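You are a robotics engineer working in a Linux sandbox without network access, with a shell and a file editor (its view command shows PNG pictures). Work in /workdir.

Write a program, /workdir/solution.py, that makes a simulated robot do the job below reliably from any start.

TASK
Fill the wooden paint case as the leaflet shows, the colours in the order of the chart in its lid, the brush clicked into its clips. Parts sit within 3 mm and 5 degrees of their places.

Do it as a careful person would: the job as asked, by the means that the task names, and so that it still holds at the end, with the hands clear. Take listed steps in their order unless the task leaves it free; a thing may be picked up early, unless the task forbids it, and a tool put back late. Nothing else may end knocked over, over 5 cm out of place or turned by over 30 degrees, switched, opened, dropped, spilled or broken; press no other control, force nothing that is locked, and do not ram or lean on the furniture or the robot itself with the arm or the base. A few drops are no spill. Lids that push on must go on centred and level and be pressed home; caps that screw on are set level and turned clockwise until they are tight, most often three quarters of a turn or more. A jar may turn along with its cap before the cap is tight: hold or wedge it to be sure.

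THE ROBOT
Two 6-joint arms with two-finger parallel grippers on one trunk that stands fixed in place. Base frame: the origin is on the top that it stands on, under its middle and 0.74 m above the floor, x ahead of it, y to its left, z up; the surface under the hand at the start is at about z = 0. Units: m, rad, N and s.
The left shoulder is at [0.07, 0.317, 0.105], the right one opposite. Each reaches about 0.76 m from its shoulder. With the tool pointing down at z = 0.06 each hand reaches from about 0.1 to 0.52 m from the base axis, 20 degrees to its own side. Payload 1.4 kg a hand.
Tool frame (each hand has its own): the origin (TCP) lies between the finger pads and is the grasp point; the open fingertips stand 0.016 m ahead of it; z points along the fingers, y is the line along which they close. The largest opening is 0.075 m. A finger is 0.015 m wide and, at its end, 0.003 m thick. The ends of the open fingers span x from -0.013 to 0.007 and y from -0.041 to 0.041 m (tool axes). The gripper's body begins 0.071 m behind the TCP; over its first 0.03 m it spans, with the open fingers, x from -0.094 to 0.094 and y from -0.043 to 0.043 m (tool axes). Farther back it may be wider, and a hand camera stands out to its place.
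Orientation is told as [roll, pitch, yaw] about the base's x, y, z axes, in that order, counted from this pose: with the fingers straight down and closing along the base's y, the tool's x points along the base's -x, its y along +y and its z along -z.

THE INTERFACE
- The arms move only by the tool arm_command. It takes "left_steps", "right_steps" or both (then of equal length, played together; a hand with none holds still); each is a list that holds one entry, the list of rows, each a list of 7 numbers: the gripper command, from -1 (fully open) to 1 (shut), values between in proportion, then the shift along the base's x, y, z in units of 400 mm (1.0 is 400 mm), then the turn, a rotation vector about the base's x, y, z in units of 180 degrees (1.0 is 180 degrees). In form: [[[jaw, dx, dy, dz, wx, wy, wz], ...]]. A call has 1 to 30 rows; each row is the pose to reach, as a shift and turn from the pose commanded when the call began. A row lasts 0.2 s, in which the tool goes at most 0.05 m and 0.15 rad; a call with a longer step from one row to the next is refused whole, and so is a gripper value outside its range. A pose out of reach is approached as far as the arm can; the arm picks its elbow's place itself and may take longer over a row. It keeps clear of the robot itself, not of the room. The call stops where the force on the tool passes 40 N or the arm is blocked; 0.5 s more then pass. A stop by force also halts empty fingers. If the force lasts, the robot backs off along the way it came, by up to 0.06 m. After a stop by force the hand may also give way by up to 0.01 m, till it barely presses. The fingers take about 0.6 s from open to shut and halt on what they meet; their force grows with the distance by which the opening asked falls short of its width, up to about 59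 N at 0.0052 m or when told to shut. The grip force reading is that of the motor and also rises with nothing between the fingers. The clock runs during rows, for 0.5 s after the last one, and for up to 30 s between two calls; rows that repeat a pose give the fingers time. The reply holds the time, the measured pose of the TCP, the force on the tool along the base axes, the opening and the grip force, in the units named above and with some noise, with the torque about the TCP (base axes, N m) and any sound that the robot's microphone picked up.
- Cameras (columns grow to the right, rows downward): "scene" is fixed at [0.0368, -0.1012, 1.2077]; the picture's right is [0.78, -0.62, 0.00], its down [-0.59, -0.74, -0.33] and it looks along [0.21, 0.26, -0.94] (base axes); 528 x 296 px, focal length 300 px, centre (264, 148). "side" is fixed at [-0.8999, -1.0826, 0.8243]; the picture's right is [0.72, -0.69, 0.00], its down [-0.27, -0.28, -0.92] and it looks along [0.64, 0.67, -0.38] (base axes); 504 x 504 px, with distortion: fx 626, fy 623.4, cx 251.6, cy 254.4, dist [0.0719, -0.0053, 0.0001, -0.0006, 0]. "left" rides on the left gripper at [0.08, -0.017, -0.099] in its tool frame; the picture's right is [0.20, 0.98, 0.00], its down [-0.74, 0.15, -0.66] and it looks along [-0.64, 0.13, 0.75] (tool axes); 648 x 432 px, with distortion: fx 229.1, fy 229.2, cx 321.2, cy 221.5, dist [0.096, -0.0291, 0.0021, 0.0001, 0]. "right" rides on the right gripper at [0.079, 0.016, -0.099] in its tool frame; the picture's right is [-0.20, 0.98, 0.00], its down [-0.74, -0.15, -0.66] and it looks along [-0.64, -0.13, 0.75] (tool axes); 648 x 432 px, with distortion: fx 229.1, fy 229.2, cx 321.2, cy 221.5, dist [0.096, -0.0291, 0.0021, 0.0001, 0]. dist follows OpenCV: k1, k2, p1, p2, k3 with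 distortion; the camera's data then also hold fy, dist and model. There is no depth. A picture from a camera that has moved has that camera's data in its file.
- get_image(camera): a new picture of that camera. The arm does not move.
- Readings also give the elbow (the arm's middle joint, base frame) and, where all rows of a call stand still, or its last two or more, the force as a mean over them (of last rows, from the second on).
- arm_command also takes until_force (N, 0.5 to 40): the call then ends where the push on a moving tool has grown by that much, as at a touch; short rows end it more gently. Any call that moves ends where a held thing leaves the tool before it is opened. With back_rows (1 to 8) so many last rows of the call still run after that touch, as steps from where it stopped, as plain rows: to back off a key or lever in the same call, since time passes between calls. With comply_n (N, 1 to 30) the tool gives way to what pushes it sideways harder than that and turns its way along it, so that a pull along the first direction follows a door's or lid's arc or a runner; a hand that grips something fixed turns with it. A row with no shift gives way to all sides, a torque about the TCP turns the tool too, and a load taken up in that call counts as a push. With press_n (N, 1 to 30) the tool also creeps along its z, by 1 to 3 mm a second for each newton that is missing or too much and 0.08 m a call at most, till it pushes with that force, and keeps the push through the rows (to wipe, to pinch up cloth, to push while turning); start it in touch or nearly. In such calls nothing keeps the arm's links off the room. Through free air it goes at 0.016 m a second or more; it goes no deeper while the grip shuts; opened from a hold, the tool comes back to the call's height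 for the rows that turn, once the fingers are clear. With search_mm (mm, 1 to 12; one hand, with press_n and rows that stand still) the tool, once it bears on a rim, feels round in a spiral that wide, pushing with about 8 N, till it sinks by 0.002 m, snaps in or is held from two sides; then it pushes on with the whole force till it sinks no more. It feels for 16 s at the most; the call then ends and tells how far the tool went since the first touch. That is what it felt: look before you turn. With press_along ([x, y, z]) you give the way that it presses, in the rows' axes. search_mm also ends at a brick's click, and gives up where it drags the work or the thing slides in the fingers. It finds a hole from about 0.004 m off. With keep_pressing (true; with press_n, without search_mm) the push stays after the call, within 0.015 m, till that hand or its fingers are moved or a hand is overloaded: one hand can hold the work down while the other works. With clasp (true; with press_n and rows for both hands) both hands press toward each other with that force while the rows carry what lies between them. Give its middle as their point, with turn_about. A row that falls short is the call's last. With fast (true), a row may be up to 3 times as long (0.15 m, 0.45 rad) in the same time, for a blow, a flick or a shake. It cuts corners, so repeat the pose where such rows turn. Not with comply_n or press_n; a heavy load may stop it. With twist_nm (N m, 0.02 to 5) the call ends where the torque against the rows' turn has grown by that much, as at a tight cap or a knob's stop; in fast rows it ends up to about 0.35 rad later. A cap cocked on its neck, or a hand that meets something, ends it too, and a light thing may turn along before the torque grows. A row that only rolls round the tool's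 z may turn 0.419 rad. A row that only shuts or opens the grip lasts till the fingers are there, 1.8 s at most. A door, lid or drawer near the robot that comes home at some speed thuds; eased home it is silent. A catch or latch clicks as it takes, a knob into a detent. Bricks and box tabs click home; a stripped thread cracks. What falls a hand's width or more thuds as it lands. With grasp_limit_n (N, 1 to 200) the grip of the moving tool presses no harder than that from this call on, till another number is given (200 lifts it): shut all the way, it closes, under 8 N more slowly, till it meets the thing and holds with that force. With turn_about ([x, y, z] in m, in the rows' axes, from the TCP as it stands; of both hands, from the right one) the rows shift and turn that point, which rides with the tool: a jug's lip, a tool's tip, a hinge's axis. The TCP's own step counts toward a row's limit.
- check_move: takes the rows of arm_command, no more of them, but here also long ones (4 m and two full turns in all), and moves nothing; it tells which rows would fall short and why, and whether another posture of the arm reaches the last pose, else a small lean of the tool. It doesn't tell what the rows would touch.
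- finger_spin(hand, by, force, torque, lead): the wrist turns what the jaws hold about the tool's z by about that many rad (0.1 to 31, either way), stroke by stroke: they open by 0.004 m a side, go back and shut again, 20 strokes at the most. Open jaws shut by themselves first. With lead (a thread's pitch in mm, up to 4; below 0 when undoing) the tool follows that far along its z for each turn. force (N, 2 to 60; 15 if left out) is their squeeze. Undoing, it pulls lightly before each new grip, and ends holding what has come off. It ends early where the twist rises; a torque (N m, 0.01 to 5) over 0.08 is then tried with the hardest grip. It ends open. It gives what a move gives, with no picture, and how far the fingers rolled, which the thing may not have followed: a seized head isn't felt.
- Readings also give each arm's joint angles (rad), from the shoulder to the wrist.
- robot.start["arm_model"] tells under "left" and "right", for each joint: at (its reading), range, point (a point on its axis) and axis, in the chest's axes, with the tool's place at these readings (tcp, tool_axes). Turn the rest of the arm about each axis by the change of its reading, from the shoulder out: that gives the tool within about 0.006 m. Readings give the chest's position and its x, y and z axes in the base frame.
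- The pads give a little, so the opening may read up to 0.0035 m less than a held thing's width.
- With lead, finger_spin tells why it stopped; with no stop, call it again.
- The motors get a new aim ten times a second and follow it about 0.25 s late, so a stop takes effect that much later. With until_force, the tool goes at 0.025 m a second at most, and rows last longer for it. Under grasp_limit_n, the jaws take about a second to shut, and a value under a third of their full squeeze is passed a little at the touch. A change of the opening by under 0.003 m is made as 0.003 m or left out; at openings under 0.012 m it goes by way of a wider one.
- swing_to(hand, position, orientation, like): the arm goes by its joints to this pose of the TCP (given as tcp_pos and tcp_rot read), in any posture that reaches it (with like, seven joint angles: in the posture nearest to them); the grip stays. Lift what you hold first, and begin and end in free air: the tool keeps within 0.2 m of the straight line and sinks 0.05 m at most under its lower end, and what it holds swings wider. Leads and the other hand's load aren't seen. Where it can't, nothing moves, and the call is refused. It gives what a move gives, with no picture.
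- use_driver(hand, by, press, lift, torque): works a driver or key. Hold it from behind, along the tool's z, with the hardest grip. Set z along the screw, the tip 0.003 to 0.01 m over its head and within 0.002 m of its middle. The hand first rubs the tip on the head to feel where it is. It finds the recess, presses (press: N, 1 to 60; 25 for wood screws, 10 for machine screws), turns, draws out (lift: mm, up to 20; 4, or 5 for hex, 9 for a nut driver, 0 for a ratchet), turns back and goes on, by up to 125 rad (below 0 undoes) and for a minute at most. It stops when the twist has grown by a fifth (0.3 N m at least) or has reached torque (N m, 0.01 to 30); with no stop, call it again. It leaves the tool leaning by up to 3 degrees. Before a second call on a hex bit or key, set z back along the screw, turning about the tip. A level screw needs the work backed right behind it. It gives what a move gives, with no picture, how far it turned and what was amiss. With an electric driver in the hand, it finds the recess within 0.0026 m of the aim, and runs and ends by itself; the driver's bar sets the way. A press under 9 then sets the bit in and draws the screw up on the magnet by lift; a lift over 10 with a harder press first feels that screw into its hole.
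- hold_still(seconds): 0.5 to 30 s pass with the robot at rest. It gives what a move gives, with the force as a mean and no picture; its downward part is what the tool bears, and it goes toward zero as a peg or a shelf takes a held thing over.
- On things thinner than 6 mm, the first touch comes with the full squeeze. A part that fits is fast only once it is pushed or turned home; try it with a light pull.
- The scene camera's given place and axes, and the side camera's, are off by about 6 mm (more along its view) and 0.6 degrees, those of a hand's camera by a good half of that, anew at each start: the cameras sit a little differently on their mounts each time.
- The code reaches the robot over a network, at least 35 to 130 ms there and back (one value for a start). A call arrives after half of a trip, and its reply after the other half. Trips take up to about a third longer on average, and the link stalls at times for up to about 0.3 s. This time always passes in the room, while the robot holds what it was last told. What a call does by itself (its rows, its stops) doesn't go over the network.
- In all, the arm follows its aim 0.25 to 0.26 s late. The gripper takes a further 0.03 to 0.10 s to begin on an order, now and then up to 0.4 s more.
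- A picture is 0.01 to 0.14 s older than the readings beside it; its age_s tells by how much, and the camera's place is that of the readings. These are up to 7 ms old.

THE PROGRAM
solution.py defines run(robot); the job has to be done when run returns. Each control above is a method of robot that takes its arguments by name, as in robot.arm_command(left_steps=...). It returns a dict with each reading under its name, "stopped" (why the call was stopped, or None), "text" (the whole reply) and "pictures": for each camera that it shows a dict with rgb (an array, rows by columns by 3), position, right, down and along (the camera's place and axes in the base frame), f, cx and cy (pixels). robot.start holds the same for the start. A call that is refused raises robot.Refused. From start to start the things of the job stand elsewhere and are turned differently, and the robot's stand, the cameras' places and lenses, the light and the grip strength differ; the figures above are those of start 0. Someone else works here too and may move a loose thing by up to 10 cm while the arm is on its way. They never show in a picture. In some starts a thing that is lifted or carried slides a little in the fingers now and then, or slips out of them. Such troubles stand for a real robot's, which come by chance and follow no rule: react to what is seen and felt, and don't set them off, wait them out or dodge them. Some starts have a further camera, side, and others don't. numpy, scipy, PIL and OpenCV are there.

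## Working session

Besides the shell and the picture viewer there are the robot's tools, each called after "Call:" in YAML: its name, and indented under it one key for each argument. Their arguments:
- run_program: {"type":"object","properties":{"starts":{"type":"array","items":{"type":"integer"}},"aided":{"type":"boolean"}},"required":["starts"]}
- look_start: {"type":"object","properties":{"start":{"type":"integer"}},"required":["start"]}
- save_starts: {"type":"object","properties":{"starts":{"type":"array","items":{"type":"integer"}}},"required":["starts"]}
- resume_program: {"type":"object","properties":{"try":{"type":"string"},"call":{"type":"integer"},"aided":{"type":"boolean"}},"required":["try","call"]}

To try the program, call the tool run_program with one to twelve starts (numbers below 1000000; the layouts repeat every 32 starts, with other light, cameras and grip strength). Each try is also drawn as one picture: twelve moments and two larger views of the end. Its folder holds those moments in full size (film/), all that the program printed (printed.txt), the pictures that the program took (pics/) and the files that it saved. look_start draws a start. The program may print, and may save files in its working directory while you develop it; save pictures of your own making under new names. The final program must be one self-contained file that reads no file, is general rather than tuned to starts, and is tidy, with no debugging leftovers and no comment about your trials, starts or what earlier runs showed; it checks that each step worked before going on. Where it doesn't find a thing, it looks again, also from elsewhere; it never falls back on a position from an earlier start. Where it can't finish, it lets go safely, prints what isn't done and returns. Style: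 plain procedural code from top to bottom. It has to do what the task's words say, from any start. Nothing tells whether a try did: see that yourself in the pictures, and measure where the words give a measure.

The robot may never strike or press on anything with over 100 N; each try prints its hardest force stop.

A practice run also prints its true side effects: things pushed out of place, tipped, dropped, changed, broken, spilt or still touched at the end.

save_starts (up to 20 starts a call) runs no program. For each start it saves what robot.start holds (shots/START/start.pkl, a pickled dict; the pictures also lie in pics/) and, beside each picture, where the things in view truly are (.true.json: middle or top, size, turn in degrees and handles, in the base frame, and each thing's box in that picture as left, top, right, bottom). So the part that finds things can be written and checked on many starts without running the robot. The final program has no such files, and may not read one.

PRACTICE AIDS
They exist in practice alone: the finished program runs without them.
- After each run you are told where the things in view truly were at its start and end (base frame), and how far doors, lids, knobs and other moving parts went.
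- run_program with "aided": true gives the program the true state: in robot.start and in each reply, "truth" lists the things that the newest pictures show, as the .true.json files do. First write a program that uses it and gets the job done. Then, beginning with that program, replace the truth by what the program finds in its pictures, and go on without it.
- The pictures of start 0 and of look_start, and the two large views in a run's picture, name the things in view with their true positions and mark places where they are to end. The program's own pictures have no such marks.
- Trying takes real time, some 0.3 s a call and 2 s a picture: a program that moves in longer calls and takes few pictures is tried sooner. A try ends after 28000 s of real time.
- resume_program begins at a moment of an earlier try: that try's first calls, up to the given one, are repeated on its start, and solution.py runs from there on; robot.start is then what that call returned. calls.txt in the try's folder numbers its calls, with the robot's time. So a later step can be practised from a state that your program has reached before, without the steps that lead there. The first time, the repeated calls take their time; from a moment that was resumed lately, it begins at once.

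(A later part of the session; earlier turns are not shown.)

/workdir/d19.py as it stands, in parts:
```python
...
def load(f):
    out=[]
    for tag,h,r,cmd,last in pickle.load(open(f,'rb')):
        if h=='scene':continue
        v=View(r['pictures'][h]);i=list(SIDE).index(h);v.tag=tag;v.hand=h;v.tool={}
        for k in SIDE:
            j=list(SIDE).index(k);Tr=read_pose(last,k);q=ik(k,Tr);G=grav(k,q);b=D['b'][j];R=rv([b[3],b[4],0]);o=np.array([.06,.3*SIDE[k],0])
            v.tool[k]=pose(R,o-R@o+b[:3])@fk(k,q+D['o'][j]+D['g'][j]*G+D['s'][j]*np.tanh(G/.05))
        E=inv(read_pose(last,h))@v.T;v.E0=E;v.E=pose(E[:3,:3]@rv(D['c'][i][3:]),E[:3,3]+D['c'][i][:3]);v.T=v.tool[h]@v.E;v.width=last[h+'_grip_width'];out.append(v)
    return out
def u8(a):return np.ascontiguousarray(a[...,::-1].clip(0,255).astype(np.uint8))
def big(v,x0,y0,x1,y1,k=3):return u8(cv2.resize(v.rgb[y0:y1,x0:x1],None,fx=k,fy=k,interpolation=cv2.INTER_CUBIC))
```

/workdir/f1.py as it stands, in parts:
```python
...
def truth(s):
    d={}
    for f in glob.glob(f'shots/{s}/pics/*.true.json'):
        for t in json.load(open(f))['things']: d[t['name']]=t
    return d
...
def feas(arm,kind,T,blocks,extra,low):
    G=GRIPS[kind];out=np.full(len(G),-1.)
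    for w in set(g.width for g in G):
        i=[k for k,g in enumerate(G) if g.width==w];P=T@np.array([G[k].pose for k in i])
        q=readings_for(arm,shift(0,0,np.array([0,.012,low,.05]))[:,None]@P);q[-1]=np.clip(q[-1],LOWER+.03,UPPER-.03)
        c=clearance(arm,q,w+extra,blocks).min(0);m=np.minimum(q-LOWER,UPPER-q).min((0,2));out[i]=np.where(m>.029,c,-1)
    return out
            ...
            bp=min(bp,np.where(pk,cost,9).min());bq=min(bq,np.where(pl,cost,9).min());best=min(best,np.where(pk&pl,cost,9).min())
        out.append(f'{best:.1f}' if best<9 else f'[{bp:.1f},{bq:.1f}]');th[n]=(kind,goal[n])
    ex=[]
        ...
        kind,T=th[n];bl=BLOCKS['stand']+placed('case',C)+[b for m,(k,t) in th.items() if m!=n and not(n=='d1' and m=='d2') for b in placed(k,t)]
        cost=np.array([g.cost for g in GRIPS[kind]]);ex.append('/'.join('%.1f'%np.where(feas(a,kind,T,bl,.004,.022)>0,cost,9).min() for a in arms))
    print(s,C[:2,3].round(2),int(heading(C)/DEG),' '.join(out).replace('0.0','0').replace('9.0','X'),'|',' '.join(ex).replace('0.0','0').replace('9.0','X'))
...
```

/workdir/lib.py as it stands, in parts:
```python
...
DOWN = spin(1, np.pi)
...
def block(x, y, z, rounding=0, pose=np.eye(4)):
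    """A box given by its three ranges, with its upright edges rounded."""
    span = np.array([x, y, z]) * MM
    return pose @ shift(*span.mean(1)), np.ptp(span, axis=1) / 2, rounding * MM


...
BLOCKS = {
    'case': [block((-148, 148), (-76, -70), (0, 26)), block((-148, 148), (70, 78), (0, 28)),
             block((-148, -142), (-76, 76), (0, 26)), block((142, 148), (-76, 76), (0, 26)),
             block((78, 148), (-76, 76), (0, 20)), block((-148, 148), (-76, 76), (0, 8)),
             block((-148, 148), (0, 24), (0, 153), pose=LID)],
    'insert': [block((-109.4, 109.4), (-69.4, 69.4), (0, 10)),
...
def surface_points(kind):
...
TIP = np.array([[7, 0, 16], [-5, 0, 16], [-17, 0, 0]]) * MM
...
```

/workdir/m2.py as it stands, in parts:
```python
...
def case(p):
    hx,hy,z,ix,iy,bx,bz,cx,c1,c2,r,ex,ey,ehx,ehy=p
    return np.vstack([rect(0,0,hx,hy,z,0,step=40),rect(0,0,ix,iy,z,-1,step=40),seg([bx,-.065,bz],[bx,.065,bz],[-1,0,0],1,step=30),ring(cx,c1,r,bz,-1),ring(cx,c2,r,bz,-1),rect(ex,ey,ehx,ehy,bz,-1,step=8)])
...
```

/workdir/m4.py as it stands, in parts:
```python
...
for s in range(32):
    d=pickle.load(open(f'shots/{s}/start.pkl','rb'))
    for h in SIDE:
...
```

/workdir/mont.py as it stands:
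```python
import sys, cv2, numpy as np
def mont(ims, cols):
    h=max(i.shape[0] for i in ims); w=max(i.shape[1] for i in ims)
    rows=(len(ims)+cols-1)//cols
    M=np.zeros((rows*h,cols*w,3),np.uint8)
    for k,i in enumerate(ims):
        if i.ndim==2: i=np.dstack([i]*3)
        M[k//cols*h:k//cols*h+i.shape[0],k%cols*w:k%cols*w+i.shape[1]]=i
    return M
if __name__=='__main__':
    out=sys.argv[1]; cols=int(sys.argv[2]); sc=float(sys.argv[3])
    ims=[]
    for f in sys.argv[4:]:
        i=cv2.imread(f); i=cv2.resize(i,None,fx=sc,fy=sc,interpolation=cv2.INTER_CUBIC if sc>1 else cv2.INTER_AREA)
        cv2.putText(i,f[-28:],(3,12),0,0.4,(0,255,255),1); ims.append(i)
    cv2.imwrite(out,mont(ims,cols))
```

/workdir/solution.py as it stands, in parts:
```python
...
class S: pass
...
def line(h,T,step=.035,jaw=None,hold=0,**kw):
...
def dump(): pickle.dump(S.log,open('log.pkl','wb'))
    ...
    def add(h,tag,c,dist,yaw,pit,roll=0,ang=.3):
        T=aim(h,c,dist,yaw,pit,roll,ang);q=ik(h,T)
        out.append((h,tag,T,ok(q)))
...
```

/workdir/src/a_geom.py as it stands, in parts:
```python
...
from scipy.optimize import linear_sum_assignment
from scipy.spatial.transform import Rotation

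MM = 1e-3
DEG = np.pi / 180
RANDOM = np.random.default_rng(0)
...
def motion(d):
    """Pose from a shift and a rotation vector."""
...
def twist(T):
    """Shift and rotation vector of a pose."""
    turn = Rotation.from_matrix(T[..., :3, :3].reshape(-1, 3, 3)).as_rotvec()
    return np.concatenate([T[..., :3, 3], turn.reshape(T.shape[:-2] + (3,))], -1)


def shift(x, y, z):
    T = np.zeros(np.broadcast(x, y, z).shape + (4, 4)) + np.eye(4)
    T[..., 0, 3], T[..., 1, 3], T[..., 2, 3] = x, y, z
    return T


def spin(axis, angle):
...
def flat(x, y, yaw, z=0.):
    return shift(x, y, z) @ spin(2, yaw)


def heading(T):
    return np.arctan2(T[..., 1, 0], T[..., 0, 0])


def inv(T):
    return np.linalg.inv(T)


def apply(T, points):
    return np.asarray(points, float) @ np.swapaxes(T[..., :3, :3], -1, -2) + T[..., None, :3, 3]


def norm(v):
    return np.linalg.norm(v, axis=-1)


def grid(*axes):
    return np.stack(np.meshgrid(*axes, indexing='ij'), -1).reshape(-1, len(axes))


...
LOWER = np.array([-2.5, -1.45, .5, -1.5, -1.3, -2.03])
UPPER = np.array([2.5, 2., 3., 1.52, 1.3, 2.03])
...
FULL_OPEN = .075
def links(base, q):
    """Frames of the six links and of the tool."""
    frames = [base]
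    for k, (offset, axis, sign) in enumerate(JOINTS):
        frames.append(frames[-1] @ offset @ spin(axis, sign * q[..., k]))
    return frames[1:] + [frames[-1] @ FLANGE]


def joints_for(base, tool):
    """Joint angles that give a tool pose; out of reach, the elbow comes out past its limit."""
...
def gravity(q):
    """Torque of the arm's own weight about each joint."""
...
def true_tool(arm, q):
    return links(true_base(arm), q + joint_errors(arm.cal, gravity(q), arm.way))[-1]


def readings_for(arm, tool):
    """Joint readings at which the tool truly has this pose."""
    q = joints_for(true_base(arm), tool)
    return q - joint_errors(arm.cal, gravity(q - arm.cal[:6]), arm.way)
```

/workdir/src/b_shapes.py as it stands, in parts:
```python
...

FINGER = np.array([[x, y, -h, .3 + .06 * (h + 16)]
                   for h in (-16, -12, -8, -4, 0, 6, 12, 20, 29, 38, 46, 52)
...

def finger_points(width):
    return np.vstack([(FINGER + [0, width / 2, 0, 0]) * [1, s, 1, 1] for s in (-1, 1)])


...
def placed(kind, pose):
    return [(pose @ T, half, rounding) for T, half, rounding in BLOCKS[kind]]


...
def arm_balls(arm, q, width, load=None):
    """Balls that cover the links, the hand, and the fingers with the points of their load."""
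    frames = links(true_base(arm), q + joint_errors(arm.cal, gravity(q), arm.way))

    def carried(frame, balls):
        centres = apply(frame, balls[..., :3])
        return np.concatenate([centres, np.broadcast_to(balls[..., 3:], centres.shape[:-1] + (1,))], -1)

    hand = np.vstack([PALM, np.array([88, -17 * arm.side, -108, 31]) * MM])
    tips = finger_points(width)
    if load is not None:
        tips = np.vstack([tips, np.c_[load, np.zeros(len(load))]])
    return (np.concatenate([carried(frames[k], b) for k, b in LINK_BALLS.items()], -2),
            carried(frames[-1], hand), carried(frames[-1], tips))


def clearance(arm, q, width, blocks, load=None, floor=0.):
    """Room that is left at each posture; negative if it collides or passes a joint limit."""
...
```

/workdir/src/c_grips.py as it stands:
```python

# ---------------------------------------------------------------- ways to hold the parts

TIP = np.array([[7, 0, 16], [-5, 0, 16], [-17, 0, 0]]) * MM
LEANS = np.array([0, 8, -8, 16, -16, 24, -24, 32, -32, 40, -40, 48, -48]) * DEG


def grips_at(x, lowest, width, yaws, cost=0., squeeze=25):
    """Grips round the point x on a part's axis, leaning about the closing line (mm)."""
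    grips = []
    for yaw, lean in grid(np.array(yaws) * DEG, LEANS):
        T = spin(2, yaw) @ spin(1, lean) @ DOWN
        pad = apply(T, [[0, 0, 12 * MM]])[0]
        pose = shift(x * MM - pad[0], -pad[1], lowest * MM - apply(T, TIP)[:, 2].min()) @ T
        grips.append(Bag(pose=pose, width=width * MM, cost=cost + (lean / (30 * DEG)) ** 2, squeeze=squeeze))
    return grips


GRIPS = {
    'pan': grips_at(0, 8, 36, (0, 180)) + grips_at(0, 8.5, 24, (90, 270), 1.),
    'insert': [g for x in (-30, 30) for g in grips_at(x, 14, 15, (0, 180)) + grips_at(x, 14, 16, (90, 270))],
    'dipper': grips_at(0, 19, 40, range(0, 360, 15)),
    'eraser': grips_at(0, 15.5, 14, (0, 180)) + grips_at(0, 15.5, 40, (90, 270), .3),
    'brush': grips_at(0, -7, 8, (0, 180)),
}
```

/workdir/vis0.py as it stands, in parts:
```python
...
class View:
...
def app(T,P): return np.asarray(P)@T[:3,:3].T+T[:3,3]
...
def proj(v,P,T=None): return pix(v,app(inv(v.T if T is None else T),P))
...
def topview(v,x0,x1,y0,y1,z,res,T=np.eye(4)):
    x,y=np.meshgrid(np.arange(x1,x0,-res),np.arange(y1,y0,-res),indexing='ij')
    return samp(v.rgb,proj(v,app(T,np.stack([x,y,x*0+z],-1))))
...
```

```bash
cd /workdir
rm -f v/a.png; python3 - <<'E'
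from d19 import *
import lib
V=[v for v in load('runs/005_start19/log.pkl') if v.tag=='grip' and v.hand=='right']
ims=[]
for v in V:
    T=v.tool['left'];c=proj(v,app(T,[[0,0,-.07]]))[0].astype(int);x0,y0=max(0,c[0]-105),max(0,c[1]-100)
    v.rgb=255*(v.rgb/255)**.6
    im=big(v,x0,y0,x0+210,y0+200,3)
    def L(a,b,col):
        u=(proj(v,app(T,np.array([a,b])/1e3))-[x0,y0]+.5)*3;cv2.line(im,tuple(u[0].astype(int)),tuple(u[1].astype(int)),col,1)
    for lo,hi in(((-94,-43,-101),(24,43,-71)),((72,-33,-124),(104,-1,-92))):
        for i in range(3):
            for a in(lo,hi):
                for b in(lo,hi):
                    p=[0]*3;p[(i+1)%3]=a[(i+1)%3];p[(i+2)%3]=b[(i+2)%3];q=list(p);p[i]=lo[i];q[i]=hi[i];L(p,q,(0,255,0))
    ims.append(im)
cv2.imwrite('v/a.png',mont(ims,3))
E
```

```text
(no output)
```

View /workdir/v/a.png

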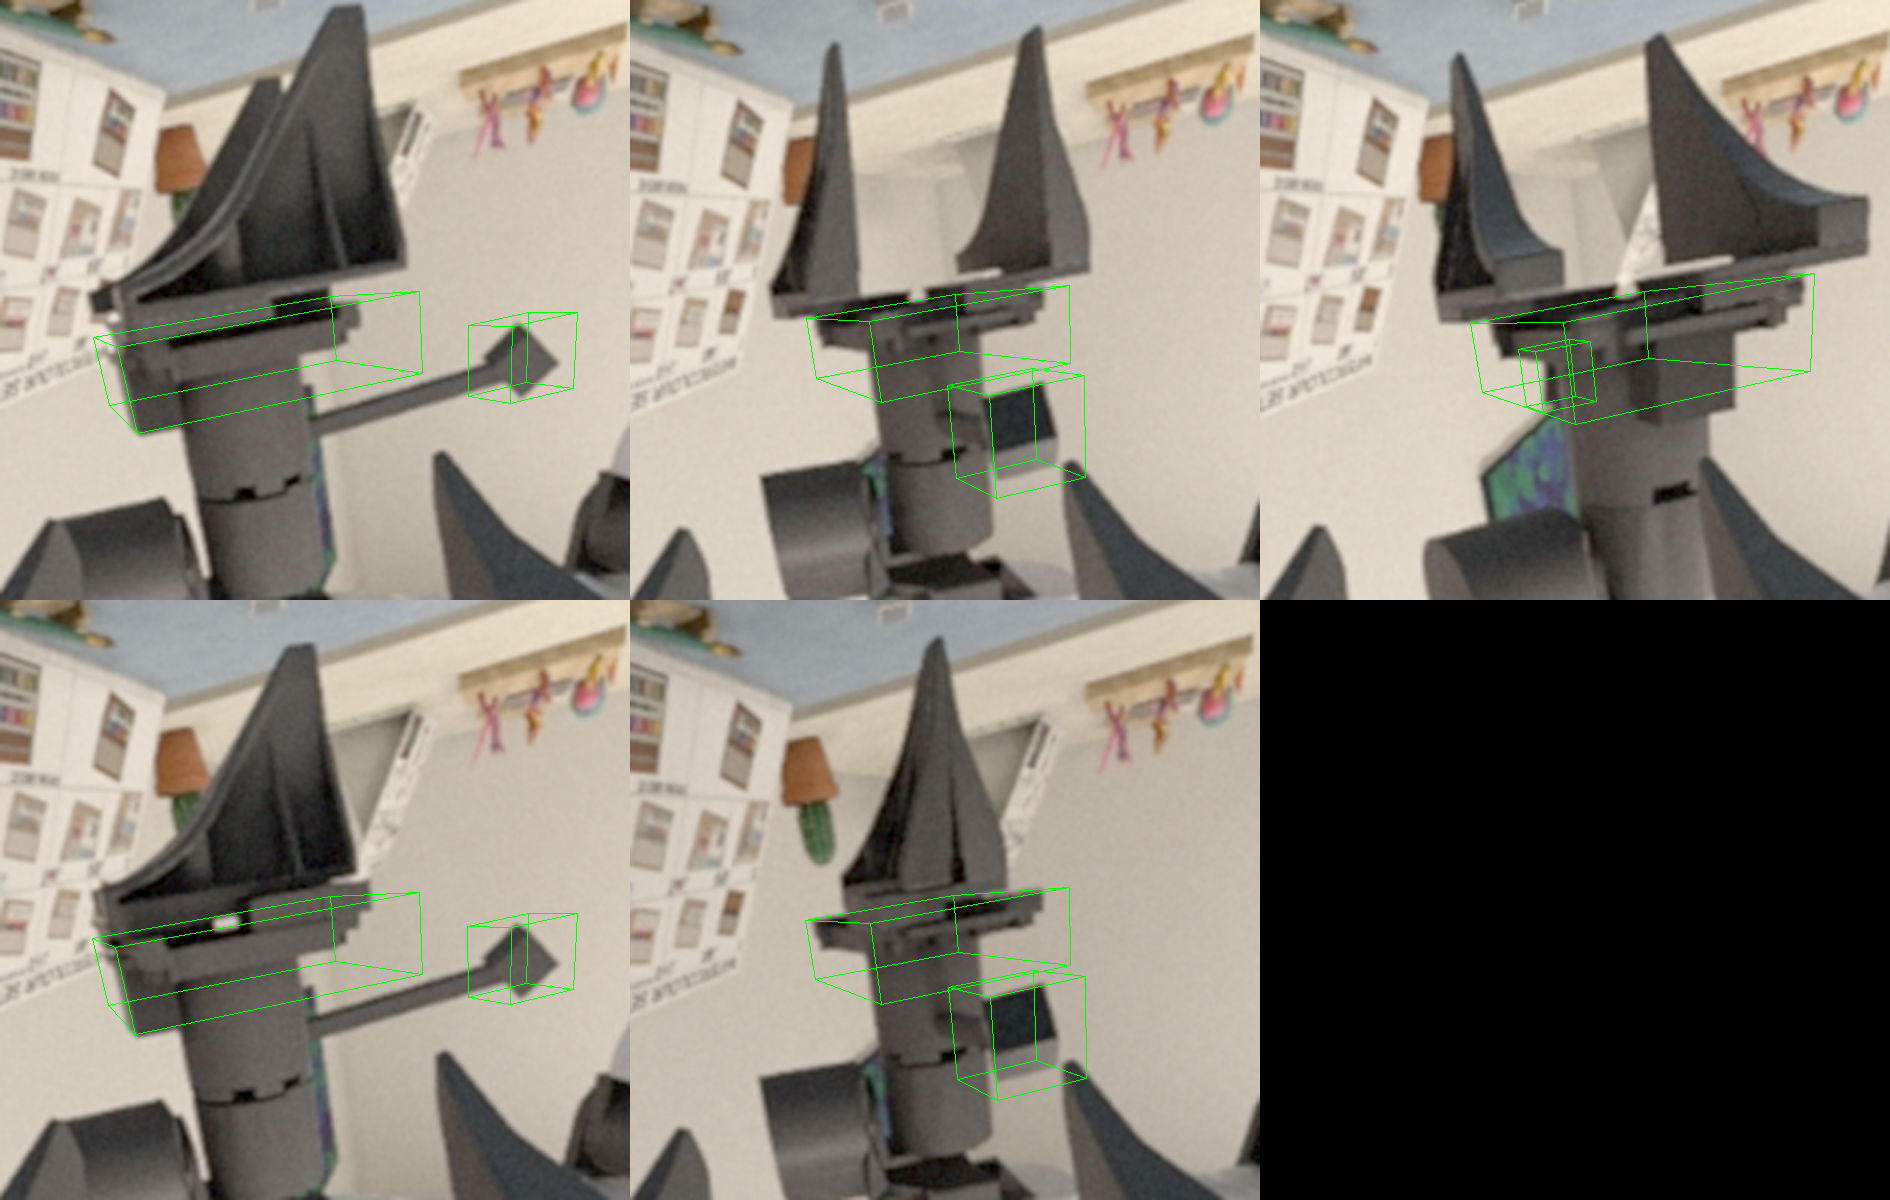

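```bash
cd /workdir; python3 - <<'E'
s=open('src/b_shapes.py').read()
a=s.index('FINGER = ');b=s.index('def finger_points')
s=s[:a]+'''FINGER = np.array([[x, y, -h, .3 + .035 * (h + 16)]
                   for h in (-16, -12, -8, -4, 0, 6, 12, 20, 29, 38, 46, 52, 62)
                   for x in np.linspace(np.interp(h, [-16, 0, 20, 37, 46, 52], [-5, -17, -32, -47, -62, -96]),
                                        np.interp(h, [-16, 20, 55], [7.3, 8, 11]), 4)
                   for y in (0, np.interp(h, [-16, 12, 38, 50], [2.6, 7, 17.4, 21]))]) * MM
PALM = np.array([[x, y, -77, 10] for x in (-87, -67, -47, -26, -5) for y in (-36, -12, 12, 36)]
                + [[-78, y, -98, 20] for y in (-12, 12)] + [[-44, 0, -h, 34] for h in (108, 130, 152, 174, 196)]) * MM
CAMERA_BALLS = np.array([[86, -17, -107, 18]] + [[x, -x / 5, x / 9 - 119, 10] for x in range(-6, 75, 13)]) * MM
LINK_BALLS = {1: np.array([[0, 0, z, 52] for z in (110, 160, 210, 264)]) * MM,
              2: np.array([[x, 0, 60, 46] for x in (40, 80, 120, 160, 200, 245)]) * MM,
              3: np.array([[0, 0, -74, 40], [62, 0, -74, 43], [55, 0, -25, 38]]) * MM}


'''+s[b:]
s=s.replace("hand = np.vstack([PALM, np.array([88, -17 * arm.side, -108, 31]) * MM])","hand = np.vstack([PALM, CAMERA_BALLS * [1, arm.side, 1, 1]])")
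open('src/b_shapes.py','w').write(s)
s=open('f1.py').read()
s=s.replace("out.append(f'{best:.1f}' if best<9 else f'[{bp:.1f},{bq:.1f}]');","L=inv(C)@T;out+=[] if best<9 else ['r'] if max(bp,bq)<9 else [f'[{n[:3]} pick case({L[0,3]*1e3:.0f},{L[1,3]*1e3:.0f},{heading(L)/DEG%180:.0f}) r{min(norm((T-a.base)[:2,3]) for a in arms):.2f}]']*int(bp==9)+[f'PUT{n[:3]}']*int(bq==9);")
s=s.replace("ex.append('/'.join('%.1f'%np.where(feas(a,kind,T,bl,.004,.022)>0,cost,9).min() for a in arms))","ex.append('%.1f'%min(np.where(feas(a,kind,T,bl,.004,.022)>0,cost,9).min() for a in arms))")
open('f1.py','w').write(s)
E
cat src/a_geom.py src/b_shapes.py src/c_grips.py > lib.py; python3 f1.py
```

```text
0 [0.3  0.17] -89 r [bla pick case(-37,125,12) r0.37] | 0 0 0 0
1 [0.41 0.2 ] -26  | 0.6 0 0.1 0
2 [ 0.26 -0.03] 159 r | 0 0 0 0
3 [0.34 0.02] -95 r [tea pick case(-115,131,144) r0.45] | 0 0 0 0
4 [ 0.4  -0.01] -171 r r | 0 0 0 0.3
5 [ 0.33 -0.08] -80  | 0.1 0 0 0
6 [ 0.32 -0.12] -95 r | 0 0 0 0
7 [0.32 0.15] -90 r [bla pick case(-71,137,165) r0.40] | 0 0 0 0
8 [ 0.35 -0.06] -101 [tea pick case(-93,210,65) r0.59] | 0 0 0 0
9 [ 0.34 -0.01] -108 [bei pick case(-91,150,99) r0.52] | 0 0 0 0
10 [ 0.36 -0.05] -95 r | 0 0 0 0
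11 [0.49 0.08] -176 [bro pick case(141,125,105) r0.39] | 0.1 0 0 0.6
12 [0.41 0.09] 4 r r | 0.3 0.3 0.6 0
13 [ 0.56 -0.02] 13 PUTtea r r | X X X 1.1
14 [0.34 0.1 ] -84 r [pin pick case(3,191,39) r0.51] [gre pick case(101,125,30) r0.51] r | 0 0 0 0
15 [ 0.54 -0.01] -173 PUTyel r PUTgre [whi pick case(80,153,121) r0.43] | 0 0 0.1 1.8
16 [ 0.36 -0.13] -86 [gol pick case(-89,192,40) r0.55] | 0.1 0 0 0
17 [0.32 0.23] -26  | 0.1 0 0 0
18 [ 0.3  -0.13] -86 [yel pick case(-434,-129,168) r08] | 0.1 0 0 0
19 [0.53 0.04] -87 r r | 1.1 0.6 0 0.3
20 [ 0.35 -0.19] -77 r [gre pick case(-74,172,76) r0.49] | 0.3 0 0 0
21 [ 0.45 -0.09] -179 [ora pick case(-98,180,24) r0.49] r r r | 0 0 0 0.1
22 [0.32 0.05] -90 r [pin pick case(23,213,117) r0.55] r | 0 0 0 0
23 [ 0.34 -0.22] -87 [pin pick case(-64,168,49) r0.46] r r | 0.3 0 0 0
24 [0.43 0.26] -63 [pin pick case(172,133,80) r0.59] [gol pick case(-7,198,88) r0.55] [gre pick case(-109,153,120) r0.48] [bla pick case(-44,388,135) r0.72] | 0.3 0 0 0
25 [0.27 0.06] -88 r | 0 0 0 0
26 [0.49 0.25] -155  | 0.1 0 0 0.1
27 [0.54 0.2 ] -10 r r r r | 1.8 1.8 1.8 0.1
28 [0.32 0.  ] -93  | 0 0 0 0
29 [0.22 0.1 ] 81 r r r | 0.1 0 0 0
30 [0.51 0.17] -35  | 1.8 1.1 1.1 0
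31 [ 0.36 -0.06] -97 [blu pick case(-160,182,132) r0.54] [bro pick case(18,165,7) r0.50] | 0 0 0 0
36.230764389038086
```

```bash
cd /workdir; cat > f2.py <<'E'
from f1 import *
def rough(kind):
    _,half,rd=BLOCKS[kind][0];Y,L,Rr=grid(np.arange(0,360,15)*DEG,np.arange(-48,61,12)*DEG,np.arange(-24,25,6)*DEG).T
    T=spin(2,Y)@spin(0,Rr)@spin(1,L)@DOWN;s,c=np.abs(np.sin(Y)),np.abs(np.cos(Y))
    w=np.where(rd>0,2*half[0],np.minimum(2*(half[0]*s+half[1]*c),np.minimum((2*half[0]+.024*c)/(s+1e-6),(2*half[1]+.024*s)/(c+1e-6))))
    w=np.ceil((w*np.cos(Rr)+.008*np.abs(np.sin(Rr)))/.004-1e-6)*.004
    low=apply(T,TIP)[...,2].min(1);rise=(w+.008)/2*np.abs(np.sin(Rr));pad=apply(T,[[0,0,.012]])[:,0]
    z=np.maximum(.001+rise,2*half[2]-.012-rise);okk=z+rise<2*half[2]-.004
    P=shift(-pad[:,0],-pad[:,1],z-low)@T
    return P[okk],w[okk],((L/.5)**2+(Rr/.2)**2)[okk],np.c_[Y,L,Rr][okk]
RG=rough('pan');print(len(RG[0]))
def rfeas(T,bl):
    best=(99,)
    for a in arms:
        P,W,cost,ang=RG
        for w in set(W):
            i=np.flatnonzero(W==w);G=T@P[i];c=clearance(a,readings_for(a,G),w+.008,bl);i=i[c>0];G=G[c>0]
            if not len(i):continue
            c=np.maximum(*[np.minimum(*[clearance(a,readings_for(a,F(d)),w+.008,bl) for d in(.012,.028)]) for F in(lambda d:G@shift(0,0,-d),lambda d:shift(0,0,d)@G)])
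            if (c>0).any():k=i[c>0][cost[i[c>0]].argmin()];best=min(best,(round(cost[k],1),a.name[0],tuple((ang[k]/DEG).round().astype(int).tolist()),int((c>0).sum())))
    return best
X={0:'bla',3:'tea',7:'bla',8:'tea',9:'bei',11:'bro',14:'pin gree',15:'whi',16:'gol',18:'yel',20:'gree grey',21:'ora',22:'pin',23:'pin',24:'pin gol gree grey bla',31:'blu bro'}
for s,ns in X.items():
    tr=truth(s);P={n:flat(*t['centre'][:2],t['yaw']*DEG) for n,t in tr.items()};C=P['wooden paint case']
    for n in ns.split():
        m=[k for k in P if k.startswith(n)][0];o=[]
        for sh in(0,.04):
            bl=BLOCKS['stand']+placed('case',C@shift(0,-sh,0))+[b for k in P if k!=m and k.endswith('pan') for b in placed('pan',P[k])]
            o.append(rfeas(P[m],bl))
        print(s,n,(inv(C)@P[m])[:2,3].round(3),*o)
E
python3 f2.py
```

```text
1200
0 bla [-0.037  0.125] (99,) (np.float64(0.3), 'l', (345, 0, 6), 26)
3 tea [-0.115  0.131] (99,) (np.float64(0.2), 'l', (195, 12, 0), 18)
7 bla [-0.071  0.137] (99,) (np.float64(0.0), 'l', (0, 0, 0), 5)
8 tea [-0.093  0.21 ] (np.float64(1.6), 'r', (270, -36, 0), 1) (np.float64(1.6), 'l', (150, -36, 0), 7)
9 bei [-0.091  0.15 ] (np.float64(1.6), 'r', (285, 36, 0), 1) (np.float64(0.2), 'l', (90, 12, 0), 5)
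11 bro [0.141 0.125] (np.float64(1.3), 'l', (285, 12, 12), 2) (np.float64(0.3), 'l', (0, 0, 6), 8)
14 pin [0.003 0.191] (np.float64(0.0), 'l', (135, 0, 0), 20) (np.float64(0.0), 'l', (135, 0, 0), 54)
14 gree [0.101 0.125] (99,) (np.float64(0.4), 'l', (135, 12, 6), 3)
15 whi [0.028 0.367] (np.float64(0.0), 'r', (45, 0, 0), 112) (np.float64(0.0), 'r', (45, 0, 0), 112)
16 gol [-0.089  0.192] (np.float64(0.7), 'r', (315, 24, 0), 6) (np.float64(0.4), 'r', (315, 12, 6), 27)
18 yel [-0.434 -0.129] (np.float64(0.2), 'l', (135, 12, 0), 36) (np.float64(0.2), 'l', (135, 12, 0), 36)
20 gree [0.313 0.001] (np.float64(0.0), 'r', (0, 0, 0), 28) (np.float64(0.0), 'r', (0, 0, 0), 28)
20 grey [-0.074  0.172] (np.float64(1.0), 'l', (255, 24, -6), 3) (np.float64(0.0), 'r', (90, 0, 0), 7)
21 ora [-0.098  0.18 ] (np.float64(0.2), 'r', (330, -12, 0), 27) (np.float64(0.2), 'r', (0, -12, 0), 9)
22 pin [0.023 0.213] (np.float64(0.4), 'l', (60, 12, -6), 15) (np.float64(0.2), 'l', (180, 12, 0), 6)
23 pin [-0.064  0.168] (np.float64(0.2), 'r', (330, 12, 0), 6) (np.float64(0.0), 'r', (0, 0, 0), 2)
24 pin [0.172 0.133] (99,) (np.float64(3.1), 'l', (105, -48, -6), 1)
24 gol [-0.007  0.198] (np.float64(0.4), 'l', (270, 12, -6), 3) (np.float64(0.4), 'l', (270, 12, -6), 8)
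24 gree [ 0.246 -0.119] (np.float64(0.0), 'l', (90, 0, 0), 8) (np.float64(0.0), 'l', (90, 0, 0), 8)
24 grey [-0.109  0.153] (99,) (np.float64(0.0), 'l', (60, 0, 0), 22)
24 bla [-0.044  0.388] (99,) (99,)
31 blu [-0.16   0.182] (np.float64(0.2), 'l', (240, 12, 0), 13) (np.float64(0.2), 'l', (240, 12, 0), 25)
31 bro [0.018 0.165] (np.float64(0.4), 'r', (180, 12, -6), 2) (np.float64(0.0), 'r', (180, 0, 0), 7)
```

```bash
cd /workdir
rm -f v/a.png; python3 - <<'E'
from d19 import *
ims=[]
for s in range(32):
    d=pickle.load(open(f'shots/{s}/start.pkl','rb'));v=View(d['pictures']['scene'])
    im=u8(topview(v,-.15,.95,-.75,.95,0,.0055))
    f=lambda x,y:(int((.95-y)/.0055),int((.95-x)/.0055))
    for y in(.3,-.3):
        for r in(.3,.4):cv2.circle(im,f(.06,y),int(r/.0055),(0,255,0),1)
    cv2.putText(im,str(s),(3,14),0,.5,(0,255,255),1);ims.append(im)
cv2.imwrite('v/a.png',mont(ims,6))
E
```

```text
(no output)
```

View /workdir/v/a.png

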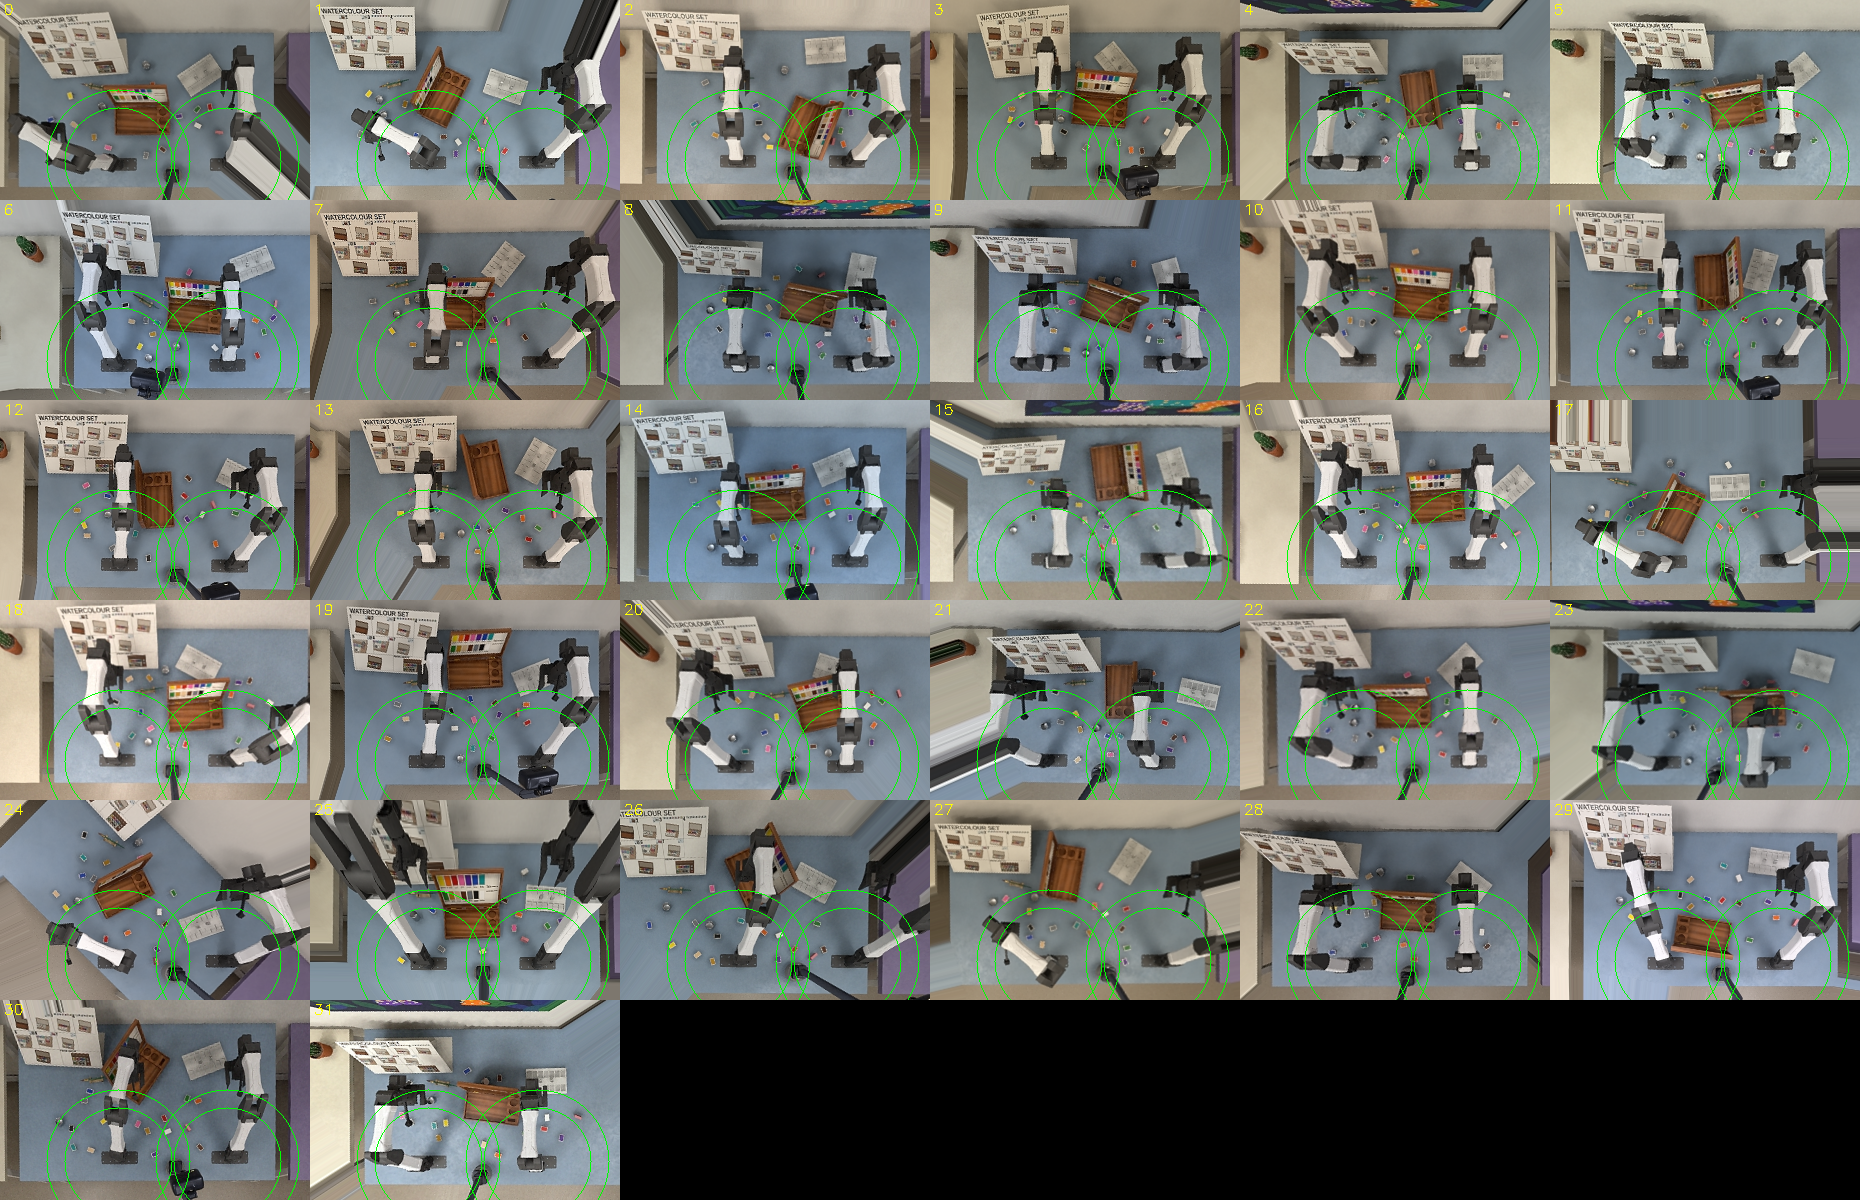

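```bash
cd /workdir; python3 - <<'E'
s=open('src/a_geom.py').read()
s=s.replace("from scipy.spatial.transform","from scipy.sparse.csgraph import dijkstra\nfrom scipy.spatial.transform")
open('src/a_geom.py','w').write(s)
E
cat > src/d_move.py <<'E'

# ---------------------------------------------------------------- moving

world = Bag(robot=None, arms=[], things={}, views=[], sightings=[])


class Trouble(Exception):
    """A step did not go as planned."""


def read_tool(reply, name):
    turn = Rotation.from_euler('xyz', reply[name + '_tcp_rot']).as_rotvec()
    return motion(np.r_[reply[name + '_tcp_pos'], turn]) @ DOWN


def note(reply):
    for arm in world.arms:
        q = joints_for(arm.base, read_tool(reply, arm.name))
        if abs(q[0] - arm.q[0]) > .001:
            arm.way = np.sign(q[0] - arm.q[0])
        arm.q, arm.width = q, reply[arm.name + '_grip_width']
        arm.force = np.array(reply[arm.name + '_contact_force'])
    return reply


def swing(arm, q):
    """Go a short way by the joints; this also sets the commanded posture afresh."""
    T = links(arm.base, q)[-1]
    angles = Rotation.from_matrix((T @ DOWN)[:3, :3]).as_euler('xyz')
    note(world.robot.swing_to(hand=arm.name, position=T[:3, 3].tolist(), orientation=angles.tolist()))
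    arm.aim = q


def play(arm, postures, opening=None, **options):
    """Command these postures, a row each."""
    if opening is not None:
        arm.opening = float(np.clip(opening, 0, FULL_OPEN))
    for k in range(0, len(postures), 30):
        part = np.array(postures[k:k + 30])
        start, tools = links(arm.base, arm.aim)[-1], links(arm.base, part)[-1]
        rows = np.c_[np.full(len(part), 1 - 2 * arm.opening / FULL_OPEN), (tools - start)[:, :3, 3] / .4,
                     twist(tools @ inv(start))[:, 3:] / np.pi]
        reply = note(world.robot.arm_command(**{arm.name + '_steps': [rows.tolist()]}, **options))
        arm.aim = part[-1]
        if reply['stopped']:
            arm.aim, arm.astray = arm.q, True
            raise Trouble(f"the {arm.name} arm was stopped: {reply['stopped']}")
    return reply


def eased(arm, a, b, pace=.04):
    """Postures from a to b that start and end gently, at most pace metres a row."""
    tools = links(arm.base, np.linspace(a, b, 21))[-1]
    steps = twist(inv(tools[:-1]) @ tools[1:])
    rows = int(20 * max(norm(steps[:, :3]).max() / pace, norm(steps[:, 3:]).max() / (3.3 * pace)) * np.pi / 2) + 1
    return list(a + (b - a) * (.5 - .5 * np.cos(np.linspace(0, np.pi, rows + 1)[1:, None])))


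def obstacles(arm, skip=(), moved={}):
    blocks = BLOCKS['stand'] + [block((-75, 75), (-75, 75), (0, 480), 75, shift(.06, -.3 * arm.side, 0))]
    for name, thing in world.things.items():
        if name not in skip and thing.pose is not None:
            blocks += placed(thing.kind, moved.get(name, thing.pose))
    return blocks


JOINT_WEIGHTS = np.array([1, 1, .8, .5, .5, .25])


def route(arm, goal, room):
    """Postures that lead to the goal in straight legs; room(q) tells the clearance."""
    ends = np.array([np.clip(arm.aim, LOWER, UPPER), goal])
    end_room = np.minimum(room(ends), .015) - .002

    def free(q):
        away = norm((q[:, None] - ends) * JOINT_WEIGHTS)
        return room(q) >= np.minimum(.015, (end_room + .04 * away).min(1))

    def open_leg(a, b):
        return free(np.linspace(a, b, 3 + int(norm((b - a) * JOINT_WEIGHTS) / .02))[1:-1]).all()

    if open_leg(*ends):
        return [goal]
    for count in (120, 400):
        share = np.clip(RANDOM.uniform(-1, 2, (count, 1)), 0, 1)
        spread = RANDOM.uniform(.03, .5, (count, 1))
        nodes = ends[0] + share * (ends[1] - ends[0])
        nodes += spread * (RANDOM.normal(size=(count, 6)) * [.4, .4, .4, .5, .3, .6] + [0, -.7, -.1, 0, 0, 0])
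        nodes = np.clip(nodes, LOWER + .03, UPPER - .03)
        nodes = np.vstack([ends, nodes[free(nodes)]])
        cost = norm((nodes[:, None] - nodes) * JOINT_WEIGHTS) ** 1.3 + .15
        checked = set()
        for _ in range(count):
            length, before = dijkstra(cost, indices=1, return_predecessors=True)
            if np.isinf(length[0]):
                break
            path = [0]
            while path[-1] != 1:
                path.append(before[path[-1]])
            for i, j in zip(path, path[1:]):
                if (i, j) not in checked and not open_leg(nodes[i], nodes[j]):
                    cost[i, j] = cost[j, i] = np.inf
                    break
                checked.add((i, j))
            else:
                return list(nodes[path[1:]])
    return None


def room_for(arm):
    """Clearance for travel. Until the tall things are known, the hand keeps high and near its base."""
    blocks = obstacles(arm, skip=[arm.held and arm.held.name])
    load = apply(arm.held.in_hand, surface_points(arm.held.kind)) if arm.held else None
    if all(world.things[name].pose is not None for name in ('case', 'leaflet')):
        return lambda q: clearance(arm, q, arm.width, blocks, load, floor=.035)
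    return lambda q: np.minimum(clearance(arm, q, arm.width, blocks, floor=.175),
                                .36 - norm((links(arm.base, q)[-1] - arm.base)[:, :2, 3]))


def park(arm):
    if not arm.parked:
        travel(arm, np.array([1.1 * arm.side, -.1, 1.25, 1.35, 0, 0]))
        arm.parked = True


def travel(arm, goal, opening=None):
    if arm.parked:
        for other in world.arms:
            park(other)
    path = route(arm, goal, room_for(arm))
    if path is None:
        raise Trouble(f'no free way for the {arm.name} arm')
    arm.parked = False
    play(arm, [q for a, b in zip([arm.aim] + path, path) for q in eased(arm, a, b)], opening)


def wake_up(robot):
    """Set up the arms, raise them clear of everything on the table and fold them aside."""
    world.robot, world.arms, world.views, world.sightings = robot, [], [], []
    for name, side in (('left', 1), ('right', -1)):
        mount = inv(read_tool(robot.start, name)) @ camera_pose(robot.start['pictures'][name])
        world.arms.append(Bag(name=name, side=side, base=shift(.06, .3 * side, 0), mount=mount, cal=np.zeros(30), way=0,
                              q=np.zeros(6), opening=FULL_OPEN, held=None, parked=False, astray=False))
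    note(robot.start)
    for arm in world.arms:
        swing(arm, arm.q - [0, .4, .1, -.1, 0, 0])
    for arm in world.arms:
        park(arm)

E
cat > src/e_view.py <<'E'

# ---------------------------------------------------------------- pictures

def camera_pose(picture):
    u, _, vt = np.linalg.svd(np.array([picture['right'], picture['down'], picture['along']], float).T)
    T = shift(*picture['position'])
    T[:3, :3] = u @ vt
    return T


def true_mount(arm):
    return arm.mount @ motion(arm.cal[24:])


def as_view(arm, picture):
    q = joints_for(arm.base, camera_pose(picture) @ inv(arm.mount))
    return Bag(arm=arm, rgb=picture['rgb'].astype(np.float32), q=q, torque=gravity(q), way=arm.way, width=arm.width,
               focal=np.array([picture['f'], picture.get('fy', picture['f'])]), centre=np.array([picture['cx'], picture['cy']]),
               lens=np.array(picture.get('dist', np.zeros(5)), float), pose=true_tool(arm, q) @ true_mount(arm))


def hidden(eyes, points, blocks):
    """Whether a block stands between each eye and each point."""
    covered = np.zeros((len(eyes), len(points)), bool)
    for pose, half, _ in blocks:
        a, b = apply(inv(pose), eyes)[:, None], apply(inv(pose), points)
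        t = (np.array([-half, half])[:, None, None] - a) / (b - a + 1e-12)
        enter, leave = t.min(0).max(-1), t.max(0).min(-1)
        covered |= (enter < leave) & (enter < 1) & (leave > 0)
    return covered


def sight_quality(cameras, points, blocks=()):
    """How well each camera pose shows each point of the table, from 0 to 1."""
    P = apply(inv(cameras), points)
    x, y = np.abs(P[..., 0]) / np.maximum(P[..., 2], 1e-3), P[..., 1] / np.maximum(P[..., 2], 1e-3)
    inside = (P[..., 2] > .05) & (x < 1.1) & (y > -.75) & ((y < -.22) | (x > .75) & (y < .3))
    steep = (cameras[:, None, 2, 3] - points[:, 2]) / norm(P)
    quality = inside * np.clip((steep - .45) / .3, 0, 1) * np.minimum(1, (.36 / norm(P)) ** 3)
    return quality * ~hidden(cameras[:, :3, 3], points, blocks)


def tall_blocks():
    things = [world.things[name] for name in ('case', 'leaflet')]
    return [b for thing in things if thing.pose is not None for b in placed(thing.kind, thing.pose)]


def best_outlooks(arm, points, weights):
    """Free postures from which the hand camera sees most of the points, with their scores."""
    q = RANDOM.uniform([-1.8, -.6, .6, .3, -.7, -1.95], [1.8, 1.2, 2.4, 1.48, .7, 1.95], (6000, 6))
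    tools = true_tool(arm, q)
    keep = (tools[:, 2, 3] > .07) & (tools[:, 2, 3] < .3) & (tools[:, 0, 3] > .08)
    q, cameras = q[keep], tools[keep] @ true_mount(arm)
    order = np.argsort(-(sight_quality(cameras, points) @ weights))[:700]
    order = order[room_for(arm)(q[order]) > .015][:200]
    scores = sight_quality(cameras[order], points, tall_blocks()) @ weights
    scores *= 1 - .05 * norm((q[order] - arm.aim) * JOINT_WEIGHTS)
    return [(scores[k], arm, q[order[k]]) for k in np.argsort(-scores)[:3]]

E
cat > t1.py <<'E'
import pickle
def run(robot):
    world.things={n:Bag(kind=n,pose=None) for n in('case','leaflet')}
    wake_up(robot);log=[]
    for arm in world.arms:
        cells=grid(np.arange(.04,.8,.035),np.arange(-.85,.86,.035),[.01]);cells=cells[(norm(cells-arm.base[:3,3])<.7)&(cells[:,1]*arm.side>-.15)&(cells[:,1]*arm.side<.72)]
        w=np.ones(len(cells))
        for k in range(9):
            sc,_,q=best_outlooks(arm,cells,w)[0];travel(arm,q)
            r=robot.get_image(camera=arm.name);v=as_view(arm,r['pictures'][arm.name]);w*=1-.6*sight_quality(v.pose[None],cells)[0]
            log.append((arm.name,r['pictures'][arm.name],arm.way,arm.aim,arm.q,r.get('truth')))
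    park(arm)
    r=robot.get_image(camera='scene')
    pickle.dump((robot.start,log,r),open('log.pkl','wb'))
    print(robot.hold_still(seconds=.5)['clock'])
E
cat src/[a-e]_*.py > lib.py; cat lib.py t1.py > solution.py
cat > fake.py <<'E'
# kinematic stand-in for the robot, for catching programming errors
import pickle,sys,time,numpy as np
import solution as L
class Robot:
    class Refused(Exception):pass
    def __init__(s,n):
        s.start=pickle.load(open(f'shots/{n}/start.pkl','rb'));s.T={h:L.read_tool(s.start,h) for h in('left','right')};s.E={h:L.inv(s.T[h])@L.camera_pose(s.start['pictures'][h]) for h in s.T};s.t=0
    def rep(s):
        r=dict(s.start,clock=s.t)
        for h,T in s.T.items():r[h+'_tcp_pos']=T[:3,3];r[h+'_tcp_rot']=L.Rotation.from_matrix((T@L.DOWN)[:3,:3]).as_euler('xyz')
        return r
    def swing_to(s,hand,position,orientation):s.T[hand]=L.read_tool({'a_tcp_pos':position,'a_tcp_rot':orientation},'a');return s.rep()
    def hold_still(s,seconds):return s.rep()
    def arm_command(s,**k):
        for h in s.T:
            if h+'_steps' in k:
                r=np.array(k[h+'_steps'][0]);M=L.motion(np.c_[r[:,1:4]*.4,r[:,4:]*np.pi]);d=L.twist(L.inv(np.vstack([np.eye(4)[None],M[:-1]]))@M)
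                assert L.norm(d[:,:3]).max()<.05 and L.norm(d[:,3:]).max()<.15 and len(r)<=30
                T=s.T[h].copy();T[:3,:3]=M[-1,:3,:3]@T[:3,:3];T[:3,3]+=M[-1,:3,3];s.T[h]=T;s.t+=.2*len(r)+.5
        return s.rep()
    def get_image(s,camera):
        p=dict(s.start['pictures'][camera])
        if camera in s.T:T=s.T[camera]@s.E[camera];p.update(position=T[:3,3],right=T[:3,0],down=T[:3,1],along=T[:3,2])
        return {'pictures':{camera:p}}
t=time.time();L.run(Robot(int(sys.argv[1])));print(time.time()-t)
E
python3 fake.py 0; rm -f log.pkl
```

```text
Traceback (most recent call last):
  File "/workdir/fake.py", line 25, in <module>
    t=time.time();L.run(Robot(int(sys.argv[1])));print(time.time()-t)
                  ~~~~~^^^^^^^^^^^^^^^^^^^^^^^^^
  File "/workdir/solution.py", line 493, in run
    wake_up(robot);log=[]
    ~~~~~~~^^^^^^^
  File "/workdir/solution.py", line 429, in wake_up
    park(arm)
    ~~~~^^^^^
  File "/workdir/solution.py", line 403, in park
    travel(arm, np.array([1.1 * arm.side, -.1, 1.25, 1.35, 0, 0]))
    ~~~~~~^^^^^^^^^^^^^^^^^^^^^^^^^^^^^^^^^^^^^^^^^^^^^^^^^^^^^^^^
  File "/workdir/solution.py", line 413, in travel
    raise Trouble(f'no free way for the {arm.name} arm')
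solution.Trouble: no free way for the left arm
```

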